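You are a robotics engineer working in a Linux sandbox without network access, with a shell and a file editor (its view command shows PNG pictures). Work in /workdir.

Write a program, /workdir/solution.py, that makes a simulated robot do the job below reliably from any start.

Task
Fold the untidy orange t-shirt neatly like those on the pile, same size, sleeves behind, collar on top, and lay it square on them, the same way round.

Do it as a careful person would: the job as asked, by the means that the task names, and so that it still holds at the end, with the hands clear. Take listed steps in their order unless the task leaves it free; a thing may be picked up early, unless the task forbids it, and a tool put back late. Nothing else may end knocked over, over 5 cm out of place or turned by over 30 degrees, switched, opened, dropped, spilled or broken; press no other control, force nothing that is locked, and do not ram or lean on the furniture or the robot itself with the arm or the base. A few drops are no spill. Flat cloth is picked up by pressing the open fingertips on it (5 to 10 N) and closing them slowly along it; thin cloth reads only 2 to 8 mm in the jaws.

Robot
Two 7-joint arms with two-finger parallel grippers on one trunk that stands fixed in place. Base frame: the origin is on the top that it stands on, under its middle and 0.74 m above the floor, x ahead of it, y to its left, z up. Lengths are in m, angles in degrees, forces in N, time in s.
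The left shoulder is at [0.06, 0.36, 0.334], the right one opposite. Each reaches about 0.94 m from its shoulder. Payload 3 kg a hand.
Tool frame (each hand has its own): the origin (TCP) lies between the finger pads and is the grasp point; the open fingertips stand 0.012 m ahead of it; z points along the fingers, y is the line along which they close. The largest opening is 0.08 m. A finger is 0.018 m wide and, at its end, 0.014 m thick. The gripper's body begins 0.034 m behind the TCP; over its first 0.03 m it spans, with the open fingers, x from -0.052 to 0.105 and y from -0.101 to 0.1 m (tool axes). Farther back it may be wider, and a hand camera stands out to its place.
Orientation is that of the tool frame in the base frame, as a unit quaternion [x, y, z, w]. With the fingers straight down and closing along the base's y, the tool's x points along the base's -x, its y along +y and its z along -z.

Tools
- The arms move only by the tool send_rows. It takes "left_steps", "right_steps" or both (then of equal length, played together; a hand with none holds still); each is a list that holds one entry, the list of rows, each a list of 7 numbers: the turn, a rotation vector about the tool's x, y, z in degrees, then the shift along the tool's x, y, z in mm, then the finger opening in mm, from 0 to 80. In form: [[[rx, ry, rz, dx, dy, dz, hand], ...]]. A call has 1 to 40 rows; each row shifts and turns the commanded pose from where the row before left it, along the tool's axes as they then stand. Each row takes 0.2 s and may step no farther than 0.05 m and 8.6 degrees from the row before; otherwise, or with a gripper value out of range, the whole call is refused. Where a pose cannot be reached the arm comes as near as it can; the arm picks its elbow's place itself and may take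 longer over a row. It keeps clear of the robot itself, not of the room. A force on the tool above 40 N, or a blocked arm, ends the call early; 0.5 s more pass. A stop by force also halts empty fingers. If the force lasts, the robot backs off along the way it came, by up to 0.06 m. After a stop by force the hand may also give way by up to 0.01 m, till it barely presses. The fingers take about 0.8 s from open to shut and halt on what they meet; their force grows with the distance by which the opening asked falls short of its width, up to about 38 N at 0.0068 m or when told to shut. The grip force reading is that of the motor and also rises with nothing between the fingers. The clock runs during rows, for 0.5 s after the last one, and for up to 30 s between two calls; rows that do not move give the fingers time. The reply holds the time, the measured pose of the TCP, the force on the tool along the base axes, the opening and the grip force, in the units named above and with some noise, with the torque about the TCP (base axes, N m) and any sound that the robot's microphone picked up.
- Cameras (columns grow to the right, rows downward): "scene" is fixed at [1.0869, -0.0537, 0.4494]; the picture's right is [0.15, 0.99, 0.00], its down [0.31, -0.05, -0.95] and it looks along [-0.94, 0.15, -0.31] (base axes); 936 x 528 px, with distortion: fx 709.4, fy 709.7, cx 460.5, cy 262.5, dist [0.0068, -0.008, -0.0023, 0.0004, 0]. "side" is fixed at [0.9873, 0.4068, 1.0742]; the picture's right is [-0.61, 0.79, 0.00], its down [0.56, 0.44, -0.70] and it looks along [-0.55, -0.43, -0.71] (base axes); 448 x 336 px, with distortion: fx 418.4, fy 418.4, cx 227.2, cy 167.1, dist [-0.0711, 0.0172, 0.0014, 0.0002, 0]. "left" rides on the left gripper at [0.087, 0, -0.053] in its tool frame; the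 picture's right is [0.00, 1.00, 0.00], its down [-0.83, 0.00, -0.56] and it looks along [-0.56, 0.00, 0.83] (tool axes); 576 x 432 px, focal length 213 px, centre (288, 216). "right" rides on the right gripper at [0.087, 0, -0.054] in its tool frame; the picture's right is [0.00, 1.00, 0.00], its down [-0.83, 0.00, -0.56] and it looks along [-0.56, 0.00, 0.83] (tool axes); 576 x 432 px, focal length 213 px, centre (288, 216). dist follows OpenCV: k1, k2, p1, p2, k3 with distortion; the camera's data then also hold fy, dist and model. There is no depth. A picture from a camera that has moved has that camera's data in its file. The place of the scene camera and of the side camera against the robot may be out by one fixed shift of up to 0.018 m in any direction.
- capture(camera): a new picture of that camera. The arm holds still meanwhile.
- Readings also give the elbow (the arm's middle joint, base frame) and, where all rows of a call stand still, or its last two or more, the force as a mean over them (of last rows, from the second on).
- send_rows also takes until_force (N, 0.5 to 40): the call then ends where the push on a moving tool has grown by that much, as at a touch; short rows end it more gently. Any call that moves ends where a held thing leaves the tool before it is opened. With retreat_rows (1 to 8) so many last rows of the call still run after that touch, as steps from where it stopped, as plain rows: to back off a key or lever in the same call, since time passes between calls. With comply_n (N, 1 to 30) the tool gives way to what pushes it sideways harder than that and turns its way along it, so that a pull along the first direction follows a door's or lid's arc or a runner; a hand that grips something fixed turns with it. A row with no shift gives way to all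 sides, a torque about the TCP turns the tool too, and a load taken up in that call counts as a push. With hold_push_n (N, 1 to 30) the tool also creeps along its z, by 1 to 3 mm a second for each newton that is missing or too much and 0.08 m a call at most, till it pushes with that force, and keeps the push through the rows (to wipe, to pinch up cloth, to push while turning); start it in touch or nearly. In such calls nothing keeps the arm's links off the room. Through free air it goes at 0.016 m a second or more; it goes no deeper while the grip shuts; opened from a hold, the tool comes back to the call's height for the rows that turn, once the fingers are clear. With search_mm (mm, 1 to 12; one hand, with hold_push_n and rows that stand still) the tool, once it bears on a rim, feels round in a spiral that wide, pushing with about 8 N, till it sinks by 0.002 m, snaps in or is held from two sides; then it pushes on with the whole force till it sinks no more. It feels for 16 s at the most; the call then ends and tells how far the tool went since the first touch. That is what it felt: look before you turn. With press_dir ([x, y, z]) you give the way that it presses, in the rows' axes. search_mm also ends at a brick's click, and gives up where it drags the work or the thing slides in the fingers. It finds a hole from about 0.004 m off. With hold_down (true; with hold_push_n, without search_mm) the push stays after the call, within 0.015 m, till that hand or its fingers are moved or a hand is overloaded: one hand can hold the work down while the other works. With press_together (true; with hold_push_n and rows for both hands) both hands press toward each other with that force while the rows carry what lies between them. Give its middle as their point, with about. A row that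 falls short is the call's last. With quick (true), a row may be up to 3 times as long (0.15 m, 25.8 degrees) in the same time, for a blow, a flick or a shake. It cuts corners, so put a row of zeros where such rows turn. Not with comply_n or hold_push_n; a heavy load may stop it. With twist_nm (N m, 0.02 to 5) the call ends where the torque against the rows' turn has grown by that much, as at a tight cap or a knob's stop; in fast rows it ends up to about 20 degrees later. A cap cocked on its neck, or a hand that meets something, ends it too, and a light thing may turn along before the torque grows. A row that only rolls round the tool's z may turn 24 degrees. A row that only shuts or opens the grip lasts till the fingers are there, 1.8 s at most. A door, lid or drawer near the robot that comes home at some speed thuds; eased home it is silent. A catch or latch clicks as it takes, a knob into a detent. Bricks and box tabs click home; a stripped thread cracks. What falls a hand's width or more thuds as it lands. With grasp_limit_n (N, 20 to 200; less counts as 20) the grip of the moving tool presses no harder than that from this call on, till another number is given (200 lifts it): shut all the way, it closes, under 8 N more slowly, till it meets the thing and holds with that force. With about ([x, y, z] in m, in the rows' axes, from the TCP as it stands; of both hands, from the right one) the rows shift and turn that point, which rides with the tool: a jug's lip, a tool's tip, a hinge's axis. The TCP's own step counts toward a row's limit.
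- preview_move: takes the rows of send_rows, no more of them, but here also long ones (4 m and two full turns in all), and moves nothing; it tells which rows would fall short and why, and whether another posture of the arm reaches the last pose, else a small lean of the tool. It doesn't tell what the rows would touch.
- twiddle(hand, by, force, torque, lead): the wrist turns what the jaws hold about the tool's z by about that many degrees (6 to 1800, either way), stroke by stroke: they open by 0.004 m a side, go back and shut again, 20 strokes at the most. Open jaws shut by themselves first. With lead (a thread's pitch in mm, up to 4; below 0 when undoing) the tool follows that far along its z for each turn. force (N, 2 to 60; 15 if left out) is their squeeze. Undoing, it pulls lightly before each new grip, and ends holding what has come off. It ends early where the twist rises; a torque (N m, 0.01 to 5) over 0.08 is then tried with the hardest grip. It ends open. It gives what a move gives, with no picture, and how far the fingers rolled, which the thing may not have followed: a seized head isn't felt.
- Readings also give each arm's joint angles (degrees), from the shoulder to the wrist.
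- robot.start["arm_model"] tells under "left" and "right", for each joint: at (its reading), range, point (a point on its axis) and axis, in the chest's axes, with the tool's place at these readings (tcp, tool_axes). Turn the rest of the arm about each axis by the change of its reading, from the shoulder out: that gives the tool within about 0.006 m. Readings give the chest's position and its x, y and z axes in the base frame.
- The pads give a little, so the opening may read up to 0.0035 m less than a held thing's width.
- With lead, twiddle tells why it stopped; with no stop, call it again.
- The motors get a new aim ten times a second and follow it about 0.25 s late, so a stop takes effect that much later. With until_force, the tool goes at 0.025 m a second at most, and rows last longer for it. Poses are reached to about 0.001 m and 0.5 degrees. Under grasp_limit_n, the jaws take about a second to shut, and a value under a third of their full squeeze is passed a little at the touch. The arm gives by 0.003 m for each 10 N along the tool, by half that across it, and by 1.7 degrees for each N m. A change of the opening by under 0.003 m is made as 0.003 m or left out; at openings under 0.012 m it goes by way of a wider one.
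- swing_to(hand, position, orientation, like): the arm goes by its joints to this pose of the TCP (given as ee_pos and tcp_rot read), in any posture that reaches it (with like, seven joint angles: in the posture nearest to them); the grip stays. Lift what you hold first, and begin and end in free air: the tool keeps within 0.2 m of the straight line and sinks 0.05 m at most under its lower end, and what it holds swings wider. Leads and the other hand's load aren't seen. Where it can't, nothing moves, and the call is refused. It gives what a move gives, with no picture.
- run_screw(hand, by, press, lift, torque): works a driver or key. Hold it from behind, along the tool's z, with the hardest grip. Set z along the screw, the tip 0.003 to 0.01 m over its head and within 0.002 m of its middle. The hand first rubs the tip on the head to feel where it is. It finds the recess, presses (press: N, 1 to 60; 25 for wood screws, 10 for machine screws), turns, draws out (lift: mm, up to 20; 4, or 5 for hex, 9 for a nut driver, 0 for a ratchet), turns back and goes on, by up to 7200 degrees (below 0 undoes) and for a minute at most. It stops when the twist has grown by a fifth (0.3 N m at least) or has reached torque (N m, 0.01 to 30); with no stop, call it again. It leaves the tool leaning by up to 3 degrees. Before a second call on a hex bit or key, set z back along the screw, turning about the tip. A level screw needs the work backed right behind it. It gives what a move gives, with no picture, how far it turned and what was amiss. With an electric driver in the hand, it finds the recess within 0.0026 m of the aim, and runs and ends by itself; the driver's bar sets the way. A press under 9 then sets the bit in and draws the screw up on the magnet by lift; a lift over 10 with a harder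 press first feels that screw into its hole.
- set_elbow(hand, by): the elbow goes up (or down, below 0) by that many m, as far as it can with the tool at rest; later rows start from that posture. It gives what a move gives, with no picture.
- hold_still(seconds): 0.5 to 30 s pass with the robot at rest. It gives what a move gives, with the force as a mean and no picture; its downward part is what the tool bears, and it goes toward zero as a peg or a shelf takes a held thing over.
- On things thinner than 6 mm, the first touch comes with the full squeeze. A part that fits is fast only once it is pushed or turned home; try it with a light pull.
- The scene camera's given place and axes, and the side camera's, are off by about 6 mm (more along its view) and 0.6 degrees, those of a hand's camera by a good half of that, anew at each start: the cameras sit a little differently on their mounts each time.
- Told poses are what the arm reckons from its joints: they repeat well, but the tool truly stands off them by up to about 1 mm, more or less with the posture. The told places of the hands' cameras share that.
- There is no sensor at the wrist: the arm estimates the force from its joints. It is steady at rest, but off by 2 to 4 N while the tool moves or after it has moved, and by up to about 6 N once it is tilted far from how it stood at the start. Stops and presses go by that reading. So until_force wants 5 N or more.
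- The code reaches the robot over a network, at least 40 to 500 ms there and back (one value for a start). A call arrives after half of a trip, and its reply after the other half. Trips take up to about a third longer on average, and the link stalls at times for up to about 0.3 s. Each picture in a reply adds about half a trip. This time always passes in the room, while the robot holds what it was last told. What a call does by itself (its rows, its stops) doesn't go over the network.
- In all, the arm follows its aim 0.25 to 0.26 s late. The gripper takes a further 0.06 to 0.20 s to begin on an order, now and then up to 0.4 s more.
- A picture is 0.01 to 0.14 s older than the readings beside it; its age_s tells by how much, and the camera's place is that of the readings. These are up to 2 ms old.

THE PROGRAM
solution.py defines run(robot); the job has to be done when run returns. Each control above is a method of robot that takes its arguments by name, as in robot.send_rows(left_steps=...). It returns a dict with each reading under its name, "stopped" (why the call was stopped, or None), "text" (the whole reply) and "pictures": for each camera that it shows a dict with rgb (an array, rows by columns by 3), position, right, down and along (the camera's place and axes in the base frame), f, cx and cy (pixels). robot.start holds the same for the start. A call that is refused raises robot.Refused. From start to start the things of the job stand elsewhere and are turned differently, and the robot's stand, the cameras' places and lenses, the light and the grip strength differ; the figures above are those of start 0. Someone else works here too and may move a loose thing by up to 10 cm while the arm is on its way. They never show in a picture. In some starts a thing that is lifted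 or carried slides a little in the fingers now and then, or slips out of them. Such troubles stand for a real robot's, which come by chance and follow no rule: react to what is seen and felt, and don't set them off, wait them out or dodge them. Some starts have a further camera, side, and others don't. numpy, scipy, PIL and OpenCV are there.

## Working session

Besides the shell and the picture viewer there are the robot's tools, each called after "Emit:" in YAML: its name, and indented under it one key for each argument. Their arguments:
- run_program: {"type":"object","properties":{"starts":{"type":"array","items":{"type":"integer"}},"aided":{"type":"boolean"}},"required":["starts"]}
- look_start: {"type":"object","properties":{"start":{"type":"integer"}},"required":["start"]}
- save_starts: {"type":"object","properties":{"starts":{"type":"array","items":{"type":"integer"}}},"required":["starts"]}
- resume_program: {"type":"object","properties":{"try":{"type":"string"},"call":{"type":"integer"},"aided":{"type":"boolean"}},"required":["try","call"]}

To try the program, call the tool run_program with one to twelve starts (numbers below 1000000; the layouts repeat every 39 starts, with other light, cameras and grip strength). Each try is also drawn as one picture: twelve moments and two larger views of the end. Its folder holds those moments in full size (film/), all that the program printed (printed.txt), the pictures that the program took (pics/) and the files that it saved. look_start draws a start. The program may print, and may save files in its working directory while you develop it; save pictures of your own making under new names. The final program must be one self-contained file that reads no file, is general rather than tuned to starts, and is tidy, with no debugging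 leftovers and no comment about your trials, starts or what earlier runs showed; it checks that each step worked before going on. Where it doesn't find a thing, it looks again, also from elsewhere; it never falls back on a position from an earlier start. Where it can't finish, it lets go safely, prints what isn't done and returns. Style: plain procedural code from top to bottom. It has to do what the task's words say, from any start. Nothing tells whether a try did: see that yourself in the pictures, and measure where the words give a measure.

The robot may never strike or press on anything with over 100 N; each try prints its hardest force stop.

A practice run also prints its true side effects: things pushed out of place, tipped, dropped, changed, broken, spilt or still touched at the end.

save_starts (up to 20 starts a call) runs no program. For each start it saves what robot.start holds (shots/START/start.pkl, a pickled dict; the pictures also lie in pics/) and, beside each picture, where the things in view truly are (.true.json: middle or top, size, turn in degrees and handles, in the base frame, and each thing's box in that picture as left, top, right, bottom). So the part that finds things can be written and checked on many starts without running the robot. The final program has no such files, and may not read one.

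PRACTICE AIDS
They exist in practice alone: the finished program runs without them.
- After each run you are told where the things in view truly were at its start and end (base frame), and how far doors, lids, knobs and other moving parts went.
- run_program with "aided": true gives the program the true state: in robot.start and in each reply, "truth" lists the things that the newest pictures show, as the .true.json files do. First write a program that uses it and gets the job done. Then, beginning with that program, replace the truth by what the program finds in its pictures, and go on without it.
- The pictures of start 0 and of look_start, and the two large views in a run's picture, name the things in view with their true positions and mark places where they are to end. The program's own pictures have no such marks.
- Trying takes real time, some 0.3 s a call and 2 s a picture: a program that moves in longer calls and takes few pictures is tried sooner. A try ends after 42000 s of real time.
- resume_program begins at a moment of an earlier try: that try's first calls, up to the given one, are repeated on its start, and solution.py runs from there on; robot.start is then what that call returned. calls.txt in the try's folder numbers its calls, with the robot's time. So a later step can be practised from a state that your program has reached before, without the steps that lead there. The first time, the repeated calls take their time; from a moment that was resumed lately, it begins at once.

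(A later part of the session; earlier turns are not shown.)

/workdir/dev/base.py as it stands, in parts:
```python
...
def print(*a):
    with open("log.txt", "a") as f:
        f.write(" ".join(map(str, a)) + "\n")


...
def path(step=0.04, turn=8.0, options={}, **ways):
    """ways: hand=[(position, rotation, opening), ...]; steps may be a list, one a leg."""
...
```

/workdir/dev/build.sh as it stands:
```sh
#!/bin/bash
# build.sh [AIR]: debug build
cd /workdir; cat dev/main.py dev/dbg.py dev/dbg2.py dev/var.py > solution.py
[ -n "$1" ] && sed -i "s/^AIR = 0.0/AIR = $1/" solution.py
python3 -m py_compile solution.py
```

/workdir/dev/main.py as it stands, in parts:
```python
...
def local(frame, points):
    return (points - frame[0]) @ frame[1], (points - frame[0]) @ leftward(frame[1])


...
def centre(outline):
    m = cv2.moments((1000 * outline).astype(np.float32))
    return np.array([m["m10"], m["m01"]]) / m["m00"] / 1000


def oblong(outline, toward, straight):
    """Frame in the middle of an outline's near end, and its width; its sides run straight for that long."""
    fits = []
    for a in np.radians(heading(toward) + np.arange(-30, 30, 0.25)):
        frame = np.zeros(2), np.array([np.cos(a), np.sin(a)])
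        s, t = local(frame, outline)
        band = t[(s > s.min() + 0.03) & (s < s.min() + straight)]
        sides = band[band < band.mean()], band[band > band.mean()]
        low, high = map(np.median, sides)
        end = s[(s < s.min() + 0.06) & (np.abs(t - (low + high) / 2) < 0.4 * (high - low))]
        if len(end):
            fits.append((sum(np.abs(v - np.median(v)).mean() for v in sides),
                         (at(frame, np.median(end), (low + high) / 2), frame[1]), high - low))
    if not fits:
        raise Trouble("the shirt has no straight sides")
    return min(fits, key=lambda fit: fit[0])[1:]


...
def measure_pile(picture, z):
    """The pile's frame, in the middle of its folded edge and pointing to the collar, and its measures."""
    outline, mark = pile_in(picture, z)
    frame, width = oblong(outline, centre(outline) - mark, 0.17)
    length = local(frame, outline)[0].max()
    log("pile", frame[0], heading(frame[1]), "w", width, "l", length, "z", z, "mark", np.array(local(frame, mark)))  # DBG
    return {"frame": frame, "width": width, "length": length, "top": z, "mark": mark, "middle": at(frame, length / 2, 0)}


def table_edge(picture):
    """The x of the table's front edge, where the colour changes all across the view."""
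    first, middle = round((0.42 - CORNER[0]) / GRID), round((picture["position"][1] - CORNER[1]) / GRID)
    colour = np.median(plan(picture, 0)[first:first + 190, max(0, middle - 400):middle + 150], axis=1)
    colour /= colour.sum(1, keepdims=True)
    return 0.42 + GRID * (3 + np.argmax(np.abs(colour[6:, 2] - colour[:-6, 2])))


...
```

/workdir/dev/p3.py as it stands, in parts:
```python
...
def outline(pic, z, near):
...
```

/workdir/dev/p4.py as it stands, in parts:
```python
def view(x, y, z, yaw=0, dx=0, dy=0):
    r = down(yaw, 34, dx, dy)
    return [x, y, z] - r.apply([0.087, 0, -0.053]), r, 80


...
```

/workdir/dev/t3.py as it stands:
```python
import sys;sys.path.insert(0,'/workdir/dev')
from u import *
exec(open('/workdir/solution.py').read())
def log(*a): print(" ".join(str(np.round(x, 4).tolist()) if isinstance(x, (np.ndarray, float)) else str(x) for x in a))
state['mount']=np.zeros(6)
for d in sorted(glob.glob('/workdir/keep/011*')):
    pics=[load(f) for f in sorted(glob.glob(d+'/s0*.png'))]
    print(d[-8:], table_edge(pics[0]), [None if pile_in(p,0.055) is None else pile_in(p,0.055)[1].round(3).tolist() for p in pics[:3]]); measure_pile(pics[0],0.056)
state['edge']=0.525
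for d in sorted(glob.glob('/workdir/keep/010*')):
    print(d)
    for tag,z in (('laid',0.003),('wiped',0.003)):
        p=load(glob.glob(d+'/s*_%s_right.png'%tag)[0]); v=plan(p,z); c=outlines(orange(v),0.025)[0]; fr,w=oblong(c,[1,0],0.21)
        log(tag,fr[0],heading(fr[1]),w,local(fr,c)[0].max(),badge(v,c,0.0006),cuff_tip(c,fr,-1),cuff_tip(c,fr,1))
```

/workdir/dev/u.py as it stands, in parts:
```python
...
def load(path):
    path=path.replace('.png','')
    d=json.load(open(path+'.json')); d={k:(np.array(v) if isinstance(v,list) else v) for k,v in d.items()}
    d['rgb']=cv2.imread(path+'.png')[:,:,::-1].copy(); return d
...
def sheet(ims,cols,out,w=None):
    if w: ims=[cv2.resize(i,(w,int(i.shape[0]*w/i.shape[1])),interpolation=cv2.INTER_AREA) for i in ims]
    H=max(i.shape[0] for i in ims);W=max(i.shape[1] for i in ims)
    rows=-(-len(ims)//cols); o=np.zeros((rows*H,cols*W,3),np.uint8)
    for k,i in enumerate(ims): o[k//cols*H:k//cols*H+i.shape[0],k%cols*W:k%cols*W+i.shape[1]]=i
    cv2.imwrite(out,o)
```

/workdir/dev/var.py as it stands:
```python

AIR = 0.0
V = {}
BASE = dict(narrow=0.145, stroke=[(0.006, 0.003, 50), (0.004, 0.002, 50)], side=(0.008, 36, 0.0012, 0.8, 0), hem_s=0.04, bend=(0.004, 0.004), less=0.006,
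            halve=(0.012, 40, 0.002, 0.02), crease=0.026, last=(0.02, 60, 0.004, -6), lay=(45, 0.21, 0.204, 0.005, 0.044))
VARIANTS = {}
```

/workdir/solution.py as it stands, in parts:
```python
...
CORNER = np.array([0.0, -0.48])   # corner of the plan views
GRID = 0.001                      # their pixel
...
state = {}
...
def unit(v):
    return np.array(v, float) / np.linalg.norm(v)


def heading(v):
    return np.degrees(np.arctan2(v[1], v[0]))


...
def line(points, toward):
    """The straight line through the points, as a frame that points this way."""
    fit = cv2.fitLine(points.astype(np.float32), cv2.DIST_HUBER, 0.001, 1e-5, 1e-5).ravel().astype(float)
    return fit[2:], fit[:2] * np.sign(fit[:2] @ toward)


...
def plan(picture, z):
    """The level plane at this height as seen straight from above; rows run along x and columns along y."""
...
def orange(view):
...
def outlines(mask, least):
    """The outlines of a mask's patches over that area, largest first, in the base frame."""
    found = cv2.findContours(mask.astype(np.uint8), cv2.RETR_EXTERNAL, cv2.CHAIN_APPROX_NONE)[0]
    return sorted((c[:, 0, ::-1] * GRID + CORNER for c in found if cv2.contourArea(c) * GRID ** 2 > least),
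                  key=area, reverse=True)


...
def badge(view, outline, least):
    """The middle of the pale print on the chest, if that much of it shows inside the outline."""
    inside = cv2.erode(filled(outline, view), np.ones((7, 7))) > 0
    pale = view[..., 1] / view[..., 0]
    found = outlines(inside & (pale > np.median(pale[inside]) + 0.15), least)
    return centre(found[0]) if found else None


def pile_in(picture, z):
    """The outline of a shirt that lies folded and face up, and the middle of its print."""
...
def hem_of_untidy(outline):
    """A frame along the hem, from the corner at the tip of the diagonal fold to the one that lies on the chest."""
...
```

```bash
cd /workdir; cat > dev/t4.py <<'EOF'
import sys;sys.path.insert(0,'/workdir/dev')
from u import *
exec(open('/workdir/solution.py').read())
state['mount']=np.zeros(6); ims=[]
for k in (3,33,13):
    p=load(glob.glob(f'/workdir/keep/011_start{k}/s01*.png')[0]); v=plan(p,0.052); c,m=pile_in(p,0.052)
    if k==3: print([t for t in p['truth'] if 'folded' in t['name']][0])
    im=cv2.resize(v[180:480,760:1060,::-1].astype(np.uint8),None,fx=2,fy=2); px=lambda q:tuple(np.round(2*((q-CORNER)/GRID-[180,760]))[::-1].astype(int))
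    for q in c: im[px(q)[::-1]]=255
    cv2.rectangle(im,px(np.array([0.323-0.1145,0.432-0.0945])),px(np.array([0.323+0.1145,0.432+0.0945])),(0,255,0),1); ims.append(im)
sheet(ims,3,'/workdir/v/a.png')
EOF
python3 dev/t4.py
```

```text
{'name': 'folded orange t-shirt', 'centre': [0.323, 0.432, 0.052], 'size': [0.189, 0.229, 0.021], 'yaw': 90.0, 'tilt': 0, 'foot_top_z': [0.042, 0.062]}
```

View /workdir/v/a.png

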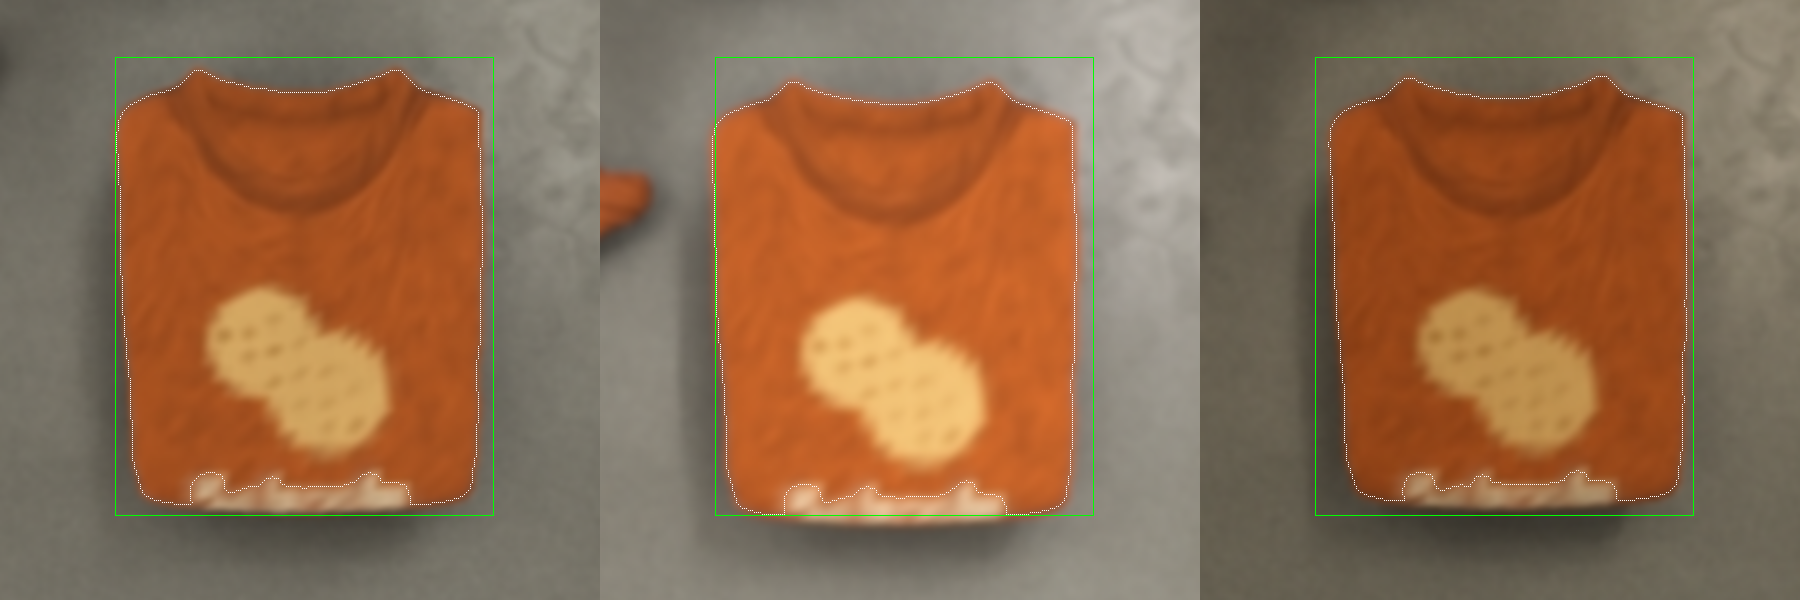

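```bash
cd /workdir; python3 - <<'EOF'
s=open('dev/main.py').read()
s=s.replace('''    outline, mark = pile_in(picture, z)
    frame, width = oblong(outline, centre(outline) - mark, 0.17)
    length = local(frame, outline)[0].max()
''','''    outline, mark = pile_in(picture, z - 0.004)
    frame, width = oblong(hull(outline), centre(outline) - mark, 0.17)
    length = local(frame, outline)[0].max()
''')
s=s.replace('''def oblong(outline''','''def hull(outline):
    corners = cv2.convexHull(outline.astype(np.float32))[:, 0].astype(float)
    return np.vstack([np.linspace(a, b, 1 + int(np.linalg.norm(b - a) / GRID), endpoint=False)
                      for a, b in zip(corners, np.roll(corners, -1, axis=0))])


def oblong(outline''')
s=s.replace('''    colour = np.median(plan(picture, 0)[first:first + 190, max(0, middle - 400):middle + 150], axis=1)
    colour /= colour.sum(1, keepdims=True)
    return 0.42 + GRID * (3 + np.argmax(np.abs(colour[6:, 2] - colour[:-6, 2])))
''','''    view = plan(picture, 0)[first:first + 170, max(0, middle - 400):middle + 200]
    blue = np.percentile(view[..., 2] / view.sum(2), 75, axis=1)
    return 0.42 + GRID * (3 + np.argmax(np.abs(blue[6:] - blue[:-6])))
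''')
open('dev/main.py','w').write(s)
s=open('dev/var.py').read()
s=s.replace('less=0.006','less=-0.002').replace('crease=0.026','crease=0.034').replace('VARIANTS = {}','VARIANTS = {21: dict(narrow=0.125), 16: dict(narrow=0.135)}')
open('dev/var.py','w').write(s)
EOF
dev/build.sh 0.03; python3 dev/t3.py | head -24 | cut -c1-110
```

```text
_start13 0.527 [[0.365, 0.434], [0.362, 0.43], None]
pile [0.43, 0.4365] -179.2777 w 0.1755 l 0.2116 z 0.056 mark [0.0652, 0.0017]
_start18 0.524 [[0.365, 0.335], [0.364, 0.331], [0.363, 0.328]]
pile [0.431, 0.3352] -179.88 w 0.1764 l 0.2139 z 0.056 mark [0.0661, 0.0009]
_start19 0.533 [[0.37, 0.431], [0.366, 0.435], None]
pile [0.4359, 0.4339] -179.0323 w 0.1756 l 0.2122 z 0.056 mark [0.0658, 0.0015]
_start21 0.481 [[0.316, 0.48], None, None]
pile [0.3839, 0.483] -179.1282 w 0.1809 l 0.2187 z 0.056 mark [0.0683, 0.0014]
_start24 0.532 [[0.371, 0.43], [0.368, 0.435], None]
pile [0.4365, 0.4314] 179.882 w 0.1756 l 0.2126 z 0.056 mark [0.0659, 0.0012]
_start28 0.526 [[0.36, 0.381], [0.362, 0.377], None]
pile [0.427, 0.3814] 179.9036 w 0.1799 l 0.2181 z 0.056 mark [0.0675, 0.0008]
1_start3 0.53 [[0.365, 0.429], [0.367, 0.434], None]
pile [0.432, 0.4306] 179.9906 w 0.1797 l 0.217 z 0.056 mark [0.0672, 0.0012]
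_start33 0.536 [[0.37, 0.427], [0.371, 0.436], None]
pile [0.437, 0.429] -179.3314 w 0.1796 l 0.2166 z 0.056 mark [0.0668, 0.0012]
1_start5 0.529 [[0.364, 0.38], [0.366, 0.382], [0.368, 0.385]]
pile [0.4315, 0.3802] 179.3284 w 0.1796 l 0.2171 z 0.056 mark [0.0673, 0.0009]
1_start6 0.525 [[0.362, 0.434], [0.361, 0.43], None]
pile [0.4285, 0.4351] 179.966 w 0.1784 l 0.2155 z 0.056 mark [0.067, 0.001]
1_start8 0.528 [[0.364, 0.427], [0.368, 0.431], None]
pile [0.431, 0.4291] -179.4356 w 0.1805 l 0.2185 z 0.056 mark [0.0671, 0.0016]
1_start9 0.528 [[0.363, 0.432], [0.365, 0.431], None]
pile [0.43, 0.434] -179.6663 w 0.1799 l 0.2173 z 0.056 mark [0.0671, 0.0017]
```

Emit:
run_program:
  starts: [0,9,13,16,18,21,22,35]
  aided: true

```text
start 0: the program ran to its end; ended at 162 s after 82 calls; force stops 0; side effects: none; picture: runs/012_start0/film.png
truly, at the start (base frame, m): orange t-shirt middle [0.304, -0.005, 0.006], its own corners (two of the hem, then the upper outer ends) [[0.279, -0.062, 0.013], [0.243, 0.258, 0.013], [0.282, -0.024, 0.017], [0.384, -0.023, 0.021]], the middle of its top edge [0.242, -0.182, 0.002], 60% lying open; folded orange t-shirt middle [0.323, 0.432, 0.052], turned 90.0 degrees; folded orange t-shirt middle [0.31, 0.433, 0.031], turned 91.0 degrees; folded orange t-shirt middle [0.319, 0.43, 0.01], turned 89.0 degrees
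truly, at the end (base frame, m): orange t-shirt middle [0.304, -0.005, 0.006], its own corners (two of the hem, then the upper outer ends) [[0.279, -0.062, 0.013], [0.243, 0.258, 0.013], [0.282, -0.024, 0.017], [0.384, -0.023, 0.021]], the middle of its top edge [0.242, -0.182, 0.002], 60% lying open; folded orange t-shirt middle [0.323, 0.432, 0.052], turned 90.0 degrees; folded orange t-shirt middle [0.31, 0.433, 0.031], turned 91.0 degrees; folded orange t-shirt middle [0.319, 0.43, 0.01], turned 89.0 degrees
solution.py:304: RuntimeWarning: invalid value encountered in scalar divide
  log("overlap", float((was & now).sum() / (was | now).sum()))  # DBG
The shirt lies folded on the pile.

start 9: the program ran to its end; ended at 152 s after 82 calls; force stops 0; side effects: none; picture: runs/012_start9/film.png
truly, at the start (base frame, m): orange t-shirt middle [0.247, -0.031, 0.006], its own corners (two of the hem, then the upper outer ends) [[0.241, -0.093, 0.013], [0.103, 0.198, 0.013], [0.232, -0.055, 0.017], [0.328, -0.021, 0.021]], the middle of its top edge [0.245, -0.218, 0.002], 60% lying open; folded orange t-shirt middle [0.323, 0.432, 0.052], turned 90.0 degrees; folded orange t-shirt middle [0.31, 0.433, 0.031], turned 91.0 degrees; folded orange t-shirt middle [0.319, 0.43, 0.01], turned 89.0 degrees
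truly, at the end (base frame, m): orange t-shirt middle [0.247, -0.031, 0.006], its own corners (two of the hem, then the upper outer ends) [[0.241, -0.093, 0.013], [0.103, 0.198, 0.013], [0.232, -0.055, 0.017], [0.328, -0.021, 0.021]], the middle of its top edge [0.245, -0.218, 0.002], 60% lying open; folded orange t-shirt middle [0.323, 0.432, 0.052], turned 90.0 degrees; folded orange t-shirt middle [0.31, 0.433, 0.031], turned 91.0 degrees; folded orange t-shirt middle [0.319, 0.43, 0.01], turned 89.0 degrees
solution.py:304: RuntimeWarning: invalid value encountered in scalar divide
  log("overlap", float((was & now).sum() / (was | now).sum()))  # DBG
The shirt lies folded on the pile.

start 13: the program ran to its end; ended at 155 s after 82 calls; force stops 0; side effects: none; picture: runs/012_start13/film.png
truly, at the start (base frame, m): orange t-shirt middle [0.221, -0.02, 0.006], its own corners (two of the hem, then the upper outer ends) [[0.176, -0.062, 0.013], [0.268, 0.246, 0.013], [0.194, -0.028, 0.017], [0.288, -0.067, 0.021]], the middle of its top edge [0.095, -0.158, 0.002], 60% lying open; folded orange t-shirt middle [0.323, 0.432, 0.052], turned 90.0 degrees; folded orange t-shirt middle [0.31, 0.433, 0.031], turned 91.0 degrees; folded orange t-shirt middle [0.319, 0.43, 0.01], turned 89.0 degrees
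truly, at the end (base frame, m): orange t-shirt middle [0.221, -0.02, 0.006], its own corners (two of the hem, then the upper outer ends) [[0.176, -0.062, 0.013], [0.268, 0.246, 0.013], [0.194, -0.028, 0.017], [0.288, -0.067, 0.021]], the middle of its top edge [0.095, -0.158, 0.002], 60% lying open; folded orange t-shirt middle [0.323, 0.432, 0.052], turned 90.0 degrees; folded orange t-shirt middle [0.31, 0.433, 0.031], turned 91.0 degrees; folded orange t-shirt middle [0.319, 0.43, 0.01], turned 89.0 degrees
solution.py:304: RuntimeWarning: invalid value encountered in scalar divide
  log("overlap", float((was & now).sum() / (was | now).sum()))  # DBG
The shirt lies folded on the pile.

start 16: the program ran to its end; ended at 155 s after 82 calls; force stops 0; side effects: none; picture: runs/012_start16/film.png
truly, at the start (base frame, m): orange t-shirt middle [0.239, 0.05, 0.006], its own corners (two of the hem, then the upper outer ends) [[0.203, -0.001, 0.013], [0.232, 0.32, 0.013], [0.214, 0.036, 0.017], [0.315, 0.017, 0.021]], the middle of its top edge [0.144, -0.111, 0.002], 60% lying open; folded orange t-shirt middle [0.273, 0.482, 0.052], turned 90.0 degrees; folded orange t-shirt middle [0.26, 0.483, 0.031], turned 91.0 degrees; folded orange t-shirt middle [0.269, 0.48, 0.01], turned 89.0 degrees
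truly, at the end (base frame, m): orange t-shirt middle [0.239, 0.05, 0.006], its own corners (two of the hem, then the upper outer ends) [[0.203, -0.001, 0.013], [0.232, 0.32, 0.013], [0.214, 0.036, 0.017], [0.315, 0.017, 0.021]], the middle of its top edge [0.144, -0.111, 0.002], 60% lying open; folded orange t-shirt middle [0.273, 0.482, 0.052], turned 90.0 degrees; folded orange t-shirt middle [0.26, 0.483, 0.031], turned 91.0 degrees; folded orange t-shirt middle [0.269, 0.48, 0.01], turned 89.0 degrees
solution.py:304: RuntimeWarning: invalid value encountered in scalar divide
  log("overlap", float((was & now).sum() / (was | now).sum()))  # DBG
The shirt lies folded on the pile.

start 18: the program ran to its end; ended at 107 s after 63 calls; force stops 0; side effects: none; picture: runs/012_start18/film.png
truly, at the start (base frame, m): orange t-shirt middle [0.305, -0.117, 0.006], its own corners (two of the hem, then the upper outer ends) [[0.292, -0.178, 0.013], [0.187, 0.126, 0.013], [0.287, -0.14, 0.017], [0.387, -0.117, 0.021]], the middle of its top edge [0.283, -0.303, 0.002], 60% lying open; folded orange t-shirt middle [0.323, 0.332, 0.052], turned 90.0 degrees; folded orange t-shirt middle [0.31, 0.333, 0.031], turned 91.0 degrees
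truly, at the end (base frame, m): orange t-shirt middle [0.305, -0.117, 0.006], its own corners (two of the hem, then the upper outer ends) [[0.292, -0.178, 0.013], [0.187, 0.126, 0.013], [0.287, -0.14, 0.017], [0.387, -0.117, 0.021]], the middle of its top edge [0.283, -0.303, 0.002], 60% lying open; folded orange t-shirt middle [0.323, 0.332, 0.052], turned 90.0 degrees; folding chart middle [-0.11, 0.0, 0.098], turned 90.0 degrees; folded orange t-shirt middle [0.31, 0.333, 0.031], turned 91.0 degrees; folded orange t-shirt middle [0.319, 0.33, 0.01], turned 89.0 degrees
solution.py:304: RuntimeWarning: invalid value encountered in scalar divide
  log("overlap", float((was & now).sum() / (was | now).sum()))  # DBG
Not done: stopped in row 4 (left hand): the arm was blocked (arm near the other arm); the commanded pose is now the measured one

start 21: the program ran to its end; ended at 172 s after 83 calls; force stops 0; side effects: none; picture: runs/012_start21/film.png
truly, at the start (base frame, m): orange t-shirt middle [0.225, 0.024, 0.006], its own corners (two of the hem, then the upper outer ends) [[0.222, -0.038, 0.013], [0.073, 0.247, 0.013], [0.211, -0.001, 0.017], [0.306, 0.037, 0.021]], the middle of its top edge [0.231, -0.163, 0.002], 60% lying open; folded orange t-shirt middle [0.273, 0.482, 0.052], turned 90.0 degrees; folded orange t-shirt middle [0.26, 0.483, 0.031], turned 91.0 degrees; folded orange t-shirt middle [0.269, 0.48, 0.01], turned 89.0 degrees
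truly, at the end (base frame, m): orange t-shirt middle [0.225, 0.024, 0.006], its own corners (two of the hem, then the upper outer ends) [[0.222, -0.038, 0.013], [0.073, 0.247, 0.013], [0.211, -0.001, 0.017], [0.306, 0.037, 0.021]], the middle of its top edge [0.231, -0.163, 0.002], 60% lying open; folded orange t-shirt middle [0.273, 0.482, 0.052], turned 90.0 degrees; folded orange t-shirt middle [0.26, 0.483, 0.031], turned 91.0 degrees; folded orange t-shirt middle [0.269, 0.48, 0.01], turned 89.0 degrees
solution.py:304: RuntimeWarning: invalid value encountered in scalar divide
  log("overlap", float((was & now).sum() / (was | now).sum()))  # DBG
The shirt lies folded on the pile.

start 22: the program ran to its end; ended at 167 s after 82 calls; force stops 0; side effects: none; picture: runs/012_start22/film.png
truly, at the start (base frame, m): orange t-shirt middle [0.275, -0.073, 0.006], its own corners (two of the hem, then the upper outer ends) [[0.265, -0.134, 0.013], [0.148, 0.166, 0.013], [0.258, -0.096, 0.017], [0.357, -0.069, 0.021]], the middle of its top edge [0.261, -0.26, 0.002], 60% lying open; folded orange t-shirt middle [0.323, 0.382, 0.052], turned 90.0 degrees; folded orange t-shirt middle [0.31, 0.383, 0.031], turned 91.0 degrees; folded orange t-shirt middle [0.319, 0.38, 0.01], turned 89.0 degrees
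truly, at the end (base frame, m): orange t-shirt middle [0.275, -0.073, 0.006], its own corners (two of the hem, then the upper outer ends) [[0.265, -0.134, 0.013], [0.148, 0.166, 0.013], [0.258, -0.096, 0.017], [0.357, -0.069, 0.021]], the middle of its top edge [0.261, -0.26, 0.002], 60% lying open; folded orange t-shirt middle [0.323, 0.382, 0.052], turned 90.0 degrees; folded orange t-shirt middle [0.31, 0.383, 0.031], turned 91.0 degrees; folded orange t-shirt middle [0.319, 0.38, 0.01], turned 89.0 degrees
solution.py:304: RuntimeWarning: invalid value encountered in scalar divide
  log("overlap", float((was & now).sum() / (was | now).sum()))  # DBG
The shirt lies folded on the pile.

start 35: the program ran to its end; ended at 152 s after 83 calls; force stops 0; side effects: none; picture: runs/012_start35/film.png
truly, at the start (base frame, m): orange t-shirt middle [0.22, -0.003, 0.006], its own corners (two of the hem, then the upper outer ends) [[0.205, -0.063, 0.013], [0.115, 0.246, 0.013], [0.201, -0.024, 0.017], [0.302, -0.006, 0.021]], the middle of its top edge [0.189, -0.187, 0.002], 61% lying open; folded orange t-shirt middle [0.323, 0.432, 0.052], turned 90.0 degrees; folded orange t-shirt middle [0.31, 0.433, 0.031], turned 91.0 degrees; folded orange t-shirt middle [0.319, 0.43, 0.01], turned 89.0 degrees
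truly, at the end (base frame, m): orange t-shirt middle [0.22, -0.003, 0.006], its own corners (two of the hem, then the upper outer ends) [[0.205, -0.063, 0.013], [0.115, 0.246, 0.013], [0.201, -0.024, 0.017], [0.302, -0.006, 0.021]], the middle of its top edge [0.189, -0.187, 0.002], 61% lying open; folded orange t-shirt middle [0.323, 0.432, 0.052], turned 90.0 degrees; folded orange t-shirt middle [0.31, 0.433, 0.031], turned 91.0 degrees; folded orange t-shirt middle [0.319, 0.43, 0.01], turned 89.0 degrees
solution.py:304: RuntimeWarning: invalid value encountered in scalar divide
  log("overlap", float((was & now).sum() / (was | now).sum()))  # DBG
The shirt lies folded on the pile.
```

```bash
cd /workdir; for d in runs/012_*; do echo $d; grep -hE "^(mount|pile|edge|hem error|preview)" $d/log.txt | cut -c1-210; grep -m1 overlap $d/log.txt; done; tail -32 runs/012_start18/log.txt | cut -c1-250
```

```text
runs/012_start0
mount [-0.0012, -0.001, 0.0004, -0.0009, 0.0009, 0.0028, 0.3655, 0.4317, 0.056] 0.3188 4
pile [0.4319, 0.4342] -179.2078 w 0.1777 l 0.2156 z 0.056 mark [0.0669, 0.0015]
edge 0.528 lane 0.0
hem error u,n [[1.7, 1.8], [1.6, 3.4]]
pile [0.431, 0.4324] 179.9522 w 0.178 l 0.215 z 0.056 mark [0.0656, 0.001]
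overlap 0.8337
runs/012_start13
mount [-0.0022, -0.0001, 0.0, -0.0001, 0.0018, 0.0002, 0.3642, 0.431, 0.0498] 0.1972 3
pile [0.43, 0.4338] -179.2307 w 0.1784 l 0.2157 z 0.0498 mark [0.0662, 0.0017]
edge 0.526 lane 0.0
hem error u,n [[-4.2, 4.0], [-3.8, 2.3]]
pile [0.43, 0.4331] -179.4774 w 0.1788 l 0.2146 z 0.0498 mark [0.0652, 0.0015]
overlap 0.8596
runs/012_start16
mount [0.0001, -0.0016, 0.0018, -0.0012, 0.0002, 0.0004, 0.3144, 0.4805, 0.0555] 0.2344 4
pile [0.3815, 0.4836] -178.8849 w 0.1806 l 0.2175 z 0.0555 mark [0.0681, 0.0012]
edge 0.478 lane 0.0
hem error u,n [[-2.4, 6.5], [-3.0, 2.8]]
pile [0.381, 0.482] -179.6655 w 0.1802 l 0.2167 z 0.0555 mark [0.0665, 0.0009]
overlap 0.8875
runs/012_start18
mount [-0.0014, -0.001, -0.0052, -0.0008, 0.0, -0.0008, 0.3641, 0.3306, 0.0572] 1.0662 4
pile [0.4305, 0.3309] -179.8307 w 0.1796 l 0.2163 z 0.0572 mark [0.0667, 0.001]
edge 0.526 lane -0.0594
hem error u,n [[3.3, -4.7], [3.7, 0.1]]
preview left hand would fall short: row 9, 10, 11, 12 (row 9: the arm would meet the robot's body; short by 0.007 m and 2.0 degrees; no clear posture reaches the last pose from here; it does with the tool turne
preview left hand would fall short: row 10, 11, 12 (row 10: the arm would meet the robot's body; short by 0.044 m and 0.0 degrees; no clear posture reaches the last pose from here; it does with the tool turned 
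preview left hand would fall short: row 7, 8 (row 7: the arm would meet the robot's body; short by 0.01 m and 0.0 degrees; no clear posture reaches the last pose from here; it does with the tool turned by [0.0,
preview left hand would fall short: row 7, 8 (row 7: the arm would meet the robot's body; short by 0.009 m and 0.0 degrees; no clear posture reaches the last pose from here; it does with the tool turned by [0.0
overlap 0.9038
runs/012_start21
mount [0.0011, -0.0017, 0.0041, -0.0014, 0.0001, 0.0, 0.3151, 0.4805, 0.0553] 0.7721 4
pile [0.3819, 0.4829] -179.3141 w 0.1795 l 0.2166 z 0.0553 mark [0.0678, 0.0011]
edge 0.478 lane 0.0
hem error u,n [[-0.4, 3.6], [-0.1, 2.4]]
preview left hand would fall short: row 10 (row 10: the arm would meet the robot's body; short by 0.005 m and 1.0 degrees; no clear posture reaches the last pose from here; it does with the tool turned by [13.0
pile [0.382, 0.481] 179.9993 w 0.179 l 0.216 z 0.0553 mark [0.0665, 0.0008]
overlap 0.8917
runs/012_start22
mount [-0.0027, 0.0, 0.0, -0.0001, 0.0022, 0.0009, 0.3645, 0.3802, 0.0581] 0.3068 3
pile [0.4305, 0.381] -179.8674 w 0.1779 l 0.2144 z 0.0581 mark [0.0665, 0.0011]
edge 0.528 lane -0.0093
hem error u,n [[-0.7, 1.1], [-0.8, 0.9]]
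pile [0.43, 0.3836] -178.7873 w 0.1779 l 0.2151 z 0.0581 mark [0.0657, 0.002]
overlap 0.9152
runs/012_start35
mount [0.0014, -0.0012, 0.0064, -0.002, 0.0009, 0.0011, 0.365, 0.4305, 0.0572] 1.6647 4
pile [0.4305, 0.4319] -179.7265 w 0.177 l 0.2137 z 0.0572 mark [0.066, 0.001]
edge 0.528 lane 0.0
hem error u,n [[-0.9, 2.7], [-0.8, 3.3]]
preview left hand would fall short: row 10 (row 10: the arm would meet the robot's body; short by 0.004 m and 0.0 degrees; no clear posture reaches the last pose from here; it does with the tool turned by [6.0,
pile [0.43, 0.4319] -179.8118 w 0.1774 l 0.2138 z 0.0572 mark [0.0654, 0.001]
overlap 0.903
runs/012_start9
mount [-0.0007, 0.0014, 0.0, 0.001, 0.0005, 0.001, 0.3657, 0.4307, 0.0606] 0.1337 3
pile [0.4315, 0.4315] 179.8468 w 0.1774 l 0.2146 z 0.0606 mark [0.0663, 0.0009]
edge 0.529 lane 0.0
hem error u,n [[1.9, 2.2], [1.8, 3.6]]
pile [0.431, 0.4318] 179.9708 w 0.1775 l 0.215 z 0.0606 mark [0.0659, 0.001]
overlap 0.869
side left seam 0.1595 cuff [0.33, 0.25] [0.112, -0.0594] -0.0
overlap nan
# down t=89.2 real=281 
    l [0.4378, 0.1824, 0.0459] e [-0.2, -0.2, -0.2] F [-0.7, -0.2, 2.0] w 0.0357 0.1 [7, 25, 14, 132, 6, 52, 16]
    r [0.1514, 0.092, 0.0435] e [-0.6, -0.1, 0.3] F [-0.2, 0.2, 1.5] w 0.0359 0.2 [64, 22, 12, 143, -16, 16, -89]
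# shut t=91.6 real=287 
    l [0.4381, 0.1646, 0.0461] e [0.1, -0.0, 0.0] F [1.7, 0.3, 1.0] w 0.0 29.3 [9, 26, 14, 130, 6, 52, 18]
    r [0.1525, 0.0738, 0.0436] e [0.5, -0.3, 0.4] F [-0.4, 0.1, 1.2] w 0.0 29.5 [63, 20, 12, 146, -16, 15, -89]
# over t=94.6 real=294 
    l [0.4375, -0.0987, 0.0622] e [-0.5, -0.9, 0.2] F [-0.3, -1.1, 2.7] w 0.0 29.1 [27, 44, 21, 98, 8, 62, 40]
    r [0.152, -0.0075, 0.0629] e [-0.0, -0.2, 0.9] F [0.0, 0.1, -0.1] w 0.0 30.0 [56, 9, 16, 161, -14, 10, -94]
strip [0.112, -0.0594] 0.0 w 0.1816 l 0.44 out 0.0 [[-90, 90], [-90, 90], [-90, 90], [-90, 90], [-90, 90], [-90, 90], [-90, 90], [-90, 90], [-90, 90]]
preview left hand would fall short: row 7, 8 (row 7: the arm would meet the robot's body; short by 0.01 m and 0.0 degrees; no clear posture reaches the last pose from here; it does with the tool turned by [0.0, 15.0, 0.0] degrees about the base axes)
right hand would 
preview left hand would fall short: row 7, 8 (row 7: the arm would meet the robot's body; short by 0.009 m and 0.0 degrees; no clear posture reaches the last pose from here; it does with the tool turned by [0.0, 15.0, -2.0] degrees about the base axe
# STOP t=106.9 real=329 stopped in row 4 (left hand): the arm was blocked (arm near the other arm); the commanded pose is now the measured one
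    l [0.2173, 0.0306, 0.1329] e [33.3, 19.2, 18.3] F [-0.6, 0.0, 0.8] w 0.04 0.1 [30, -7, 36, 161, 6, 28, -24]
    r [0.2195, -0.1488, 0.1337] e [35.5, -18.6, 19.1] F [1.1, 0.9, 1.3] w 0.04 0.0 [34, -20, 24, 172, 10, 40, -37]
    text: ['stopped in row 4 (left hand): the arm was blocked (arm near the other arm); the commanded pose is now the measured one']
NOT DONE "solution.py", line 647, in run
    halve()
    ~~~~~^^
  File "solution.py", line 570, in halve
    if not pinch(choices, attempt < 3, inward=0.06 * along):
           ~~~~~^^^^^^^^^^^^^^^^^^^^^^^^^^^^^^^^^^^^^^^^^^^
  File "solution.py", line 328, in pinch
    go(**{h: way[:1] for h, way in ways.items()})
    ~~^^^^^^^^^^^^^^^^^^^^^^^^^^^^^^^^^^^^^^^^^^^
  File "solution.py", line 175, in go
    raise Trouble(reply["stopped"] or "a pose is out of reach")
<run_path>.Trouble: stopped in row 4 (left hand): the arm was blocked (arm near the other arm); the commanded pose is now the measured one
```

```bash
cd /workdir; python3 dev/s.py 012 9,13,0 's0[1-5]_' 5 380; cat > dev/t5.py <<'EOF'
import sys;sys.path.insert(0,'/workdir/dev')
from u import *
import re
exec(open('/workdir/solution.py').read())
def log(*a): pass
np.set_printoptions(suppress=True,linewidth=200)
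rows=[]
for d in sorted(glob.glob('/workdir/runs/012*')):
    state['mount']=np.array(eval(re.search(r'mount (\[.*?\])',open(d+'/log.txt').read()).group(1)))[:6]
    p=load(glob.glob(d+'/s05*.png')[0]); v=plan(p,0.008); c=outlines(orange(v),0.06)[0]; H=np.array([t for t in p['truth'] if t['name']=='orange t-shirt'][0]['own_corners'])[:,:2]
    X,e=hem_of_untidy(c); u=unit(H[1]-H[0]); n=np.array([u[1],-u[0]]); B=badge(v,c,0.0006)
    tip=c[np.argmax(np.linalg.norm(c-centre(c),axis=1))]; far=np.linalg.norm(c-tip,axis=1); w=unit(centre(c)-tip)
    pts=c[(local((tip,w),c)[1]>0)&(far>0.04)&(far<0.33)]; f=line(pts,w)
    pts2=c[(local((tip,w),c)[1]<0)&(far>0.04)&(far<0.17)]; g=line(pts2,w)
    fr=lambda q:[(q-H[1])@u*1000,(q-H[1])@n*1000]; an=lambda q:(heading(q)-heading(-u)+180)%360-180
    rows.append([*fr(X),*fr(tip),*fr(B),*fr(centre(c)),an(e),an(f[1]),an(g[1]),2*an(f[1])-an(g[1])-90,an(B-X),an(centre(c)-X)]); print(d[-7:],np.round(rows[-1],1))
print(np.mean(rows,0).round(2));print(np.std(rows,0).round(2))
EOF
python3 dev/t5.py
```

```text
15
_start0 [  -2.3   10.3    2.5    4.3 -336.4   30.5 -269.6   23.5    0.6   30.6  -30.5    1.6    3.5    2.8]
start13 [  -7.3    9.4   -1.4    5.6 -335.6   31.3 -270.    22.9    0.8   30.8  -30.6    2.2    3.8    2.9]
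start16 [  -7.     9.4    0.4    5.  -339.4   28.7 -273.4   21.2    1.7   30.7  -31.2    2.5    3.3    2.5]
start18 [  -1.2    6.5    3.1    3.2 -336.6   29.7 -268.9   21.7    0.7   31.   -30.     2.1    4.     3.3]
start21 [  -4.6    8.9    5.3    2.8 -338.    27.7 -270.9   20.3    1.6   30.5  -31.3    2.2    3.2    2.4]
start22 [  -4.9    7.6    0.8    3.5 -338.6   27.8 -271.5   20.4    1.    30.5  -31.     2.     3.5    2.7]
start35 [  -4.9   10.2    3.8    1.1 -337.6   28.7 -270.6   21.2    0.8   30.3  -31.3    1.8    3.2    2.4]
_start9 [  -2.1   10.4    5.5    4.8 -337.7   28.7 -270.4   21.4    0.6   30.2  -31.1    1.6    3.1    2.3]
[  -4.27    9.09    2.51    3.8  -337.49   29.13 -270.66   21.56    0.99   30.58  -30.86    2.01    3.44    2.68]
[2.11 1.3  2.28 1.36 1.17 1.18 1.27 1.06 0.4  0.25 0.41 0.29 0.28 0.3 ]
```

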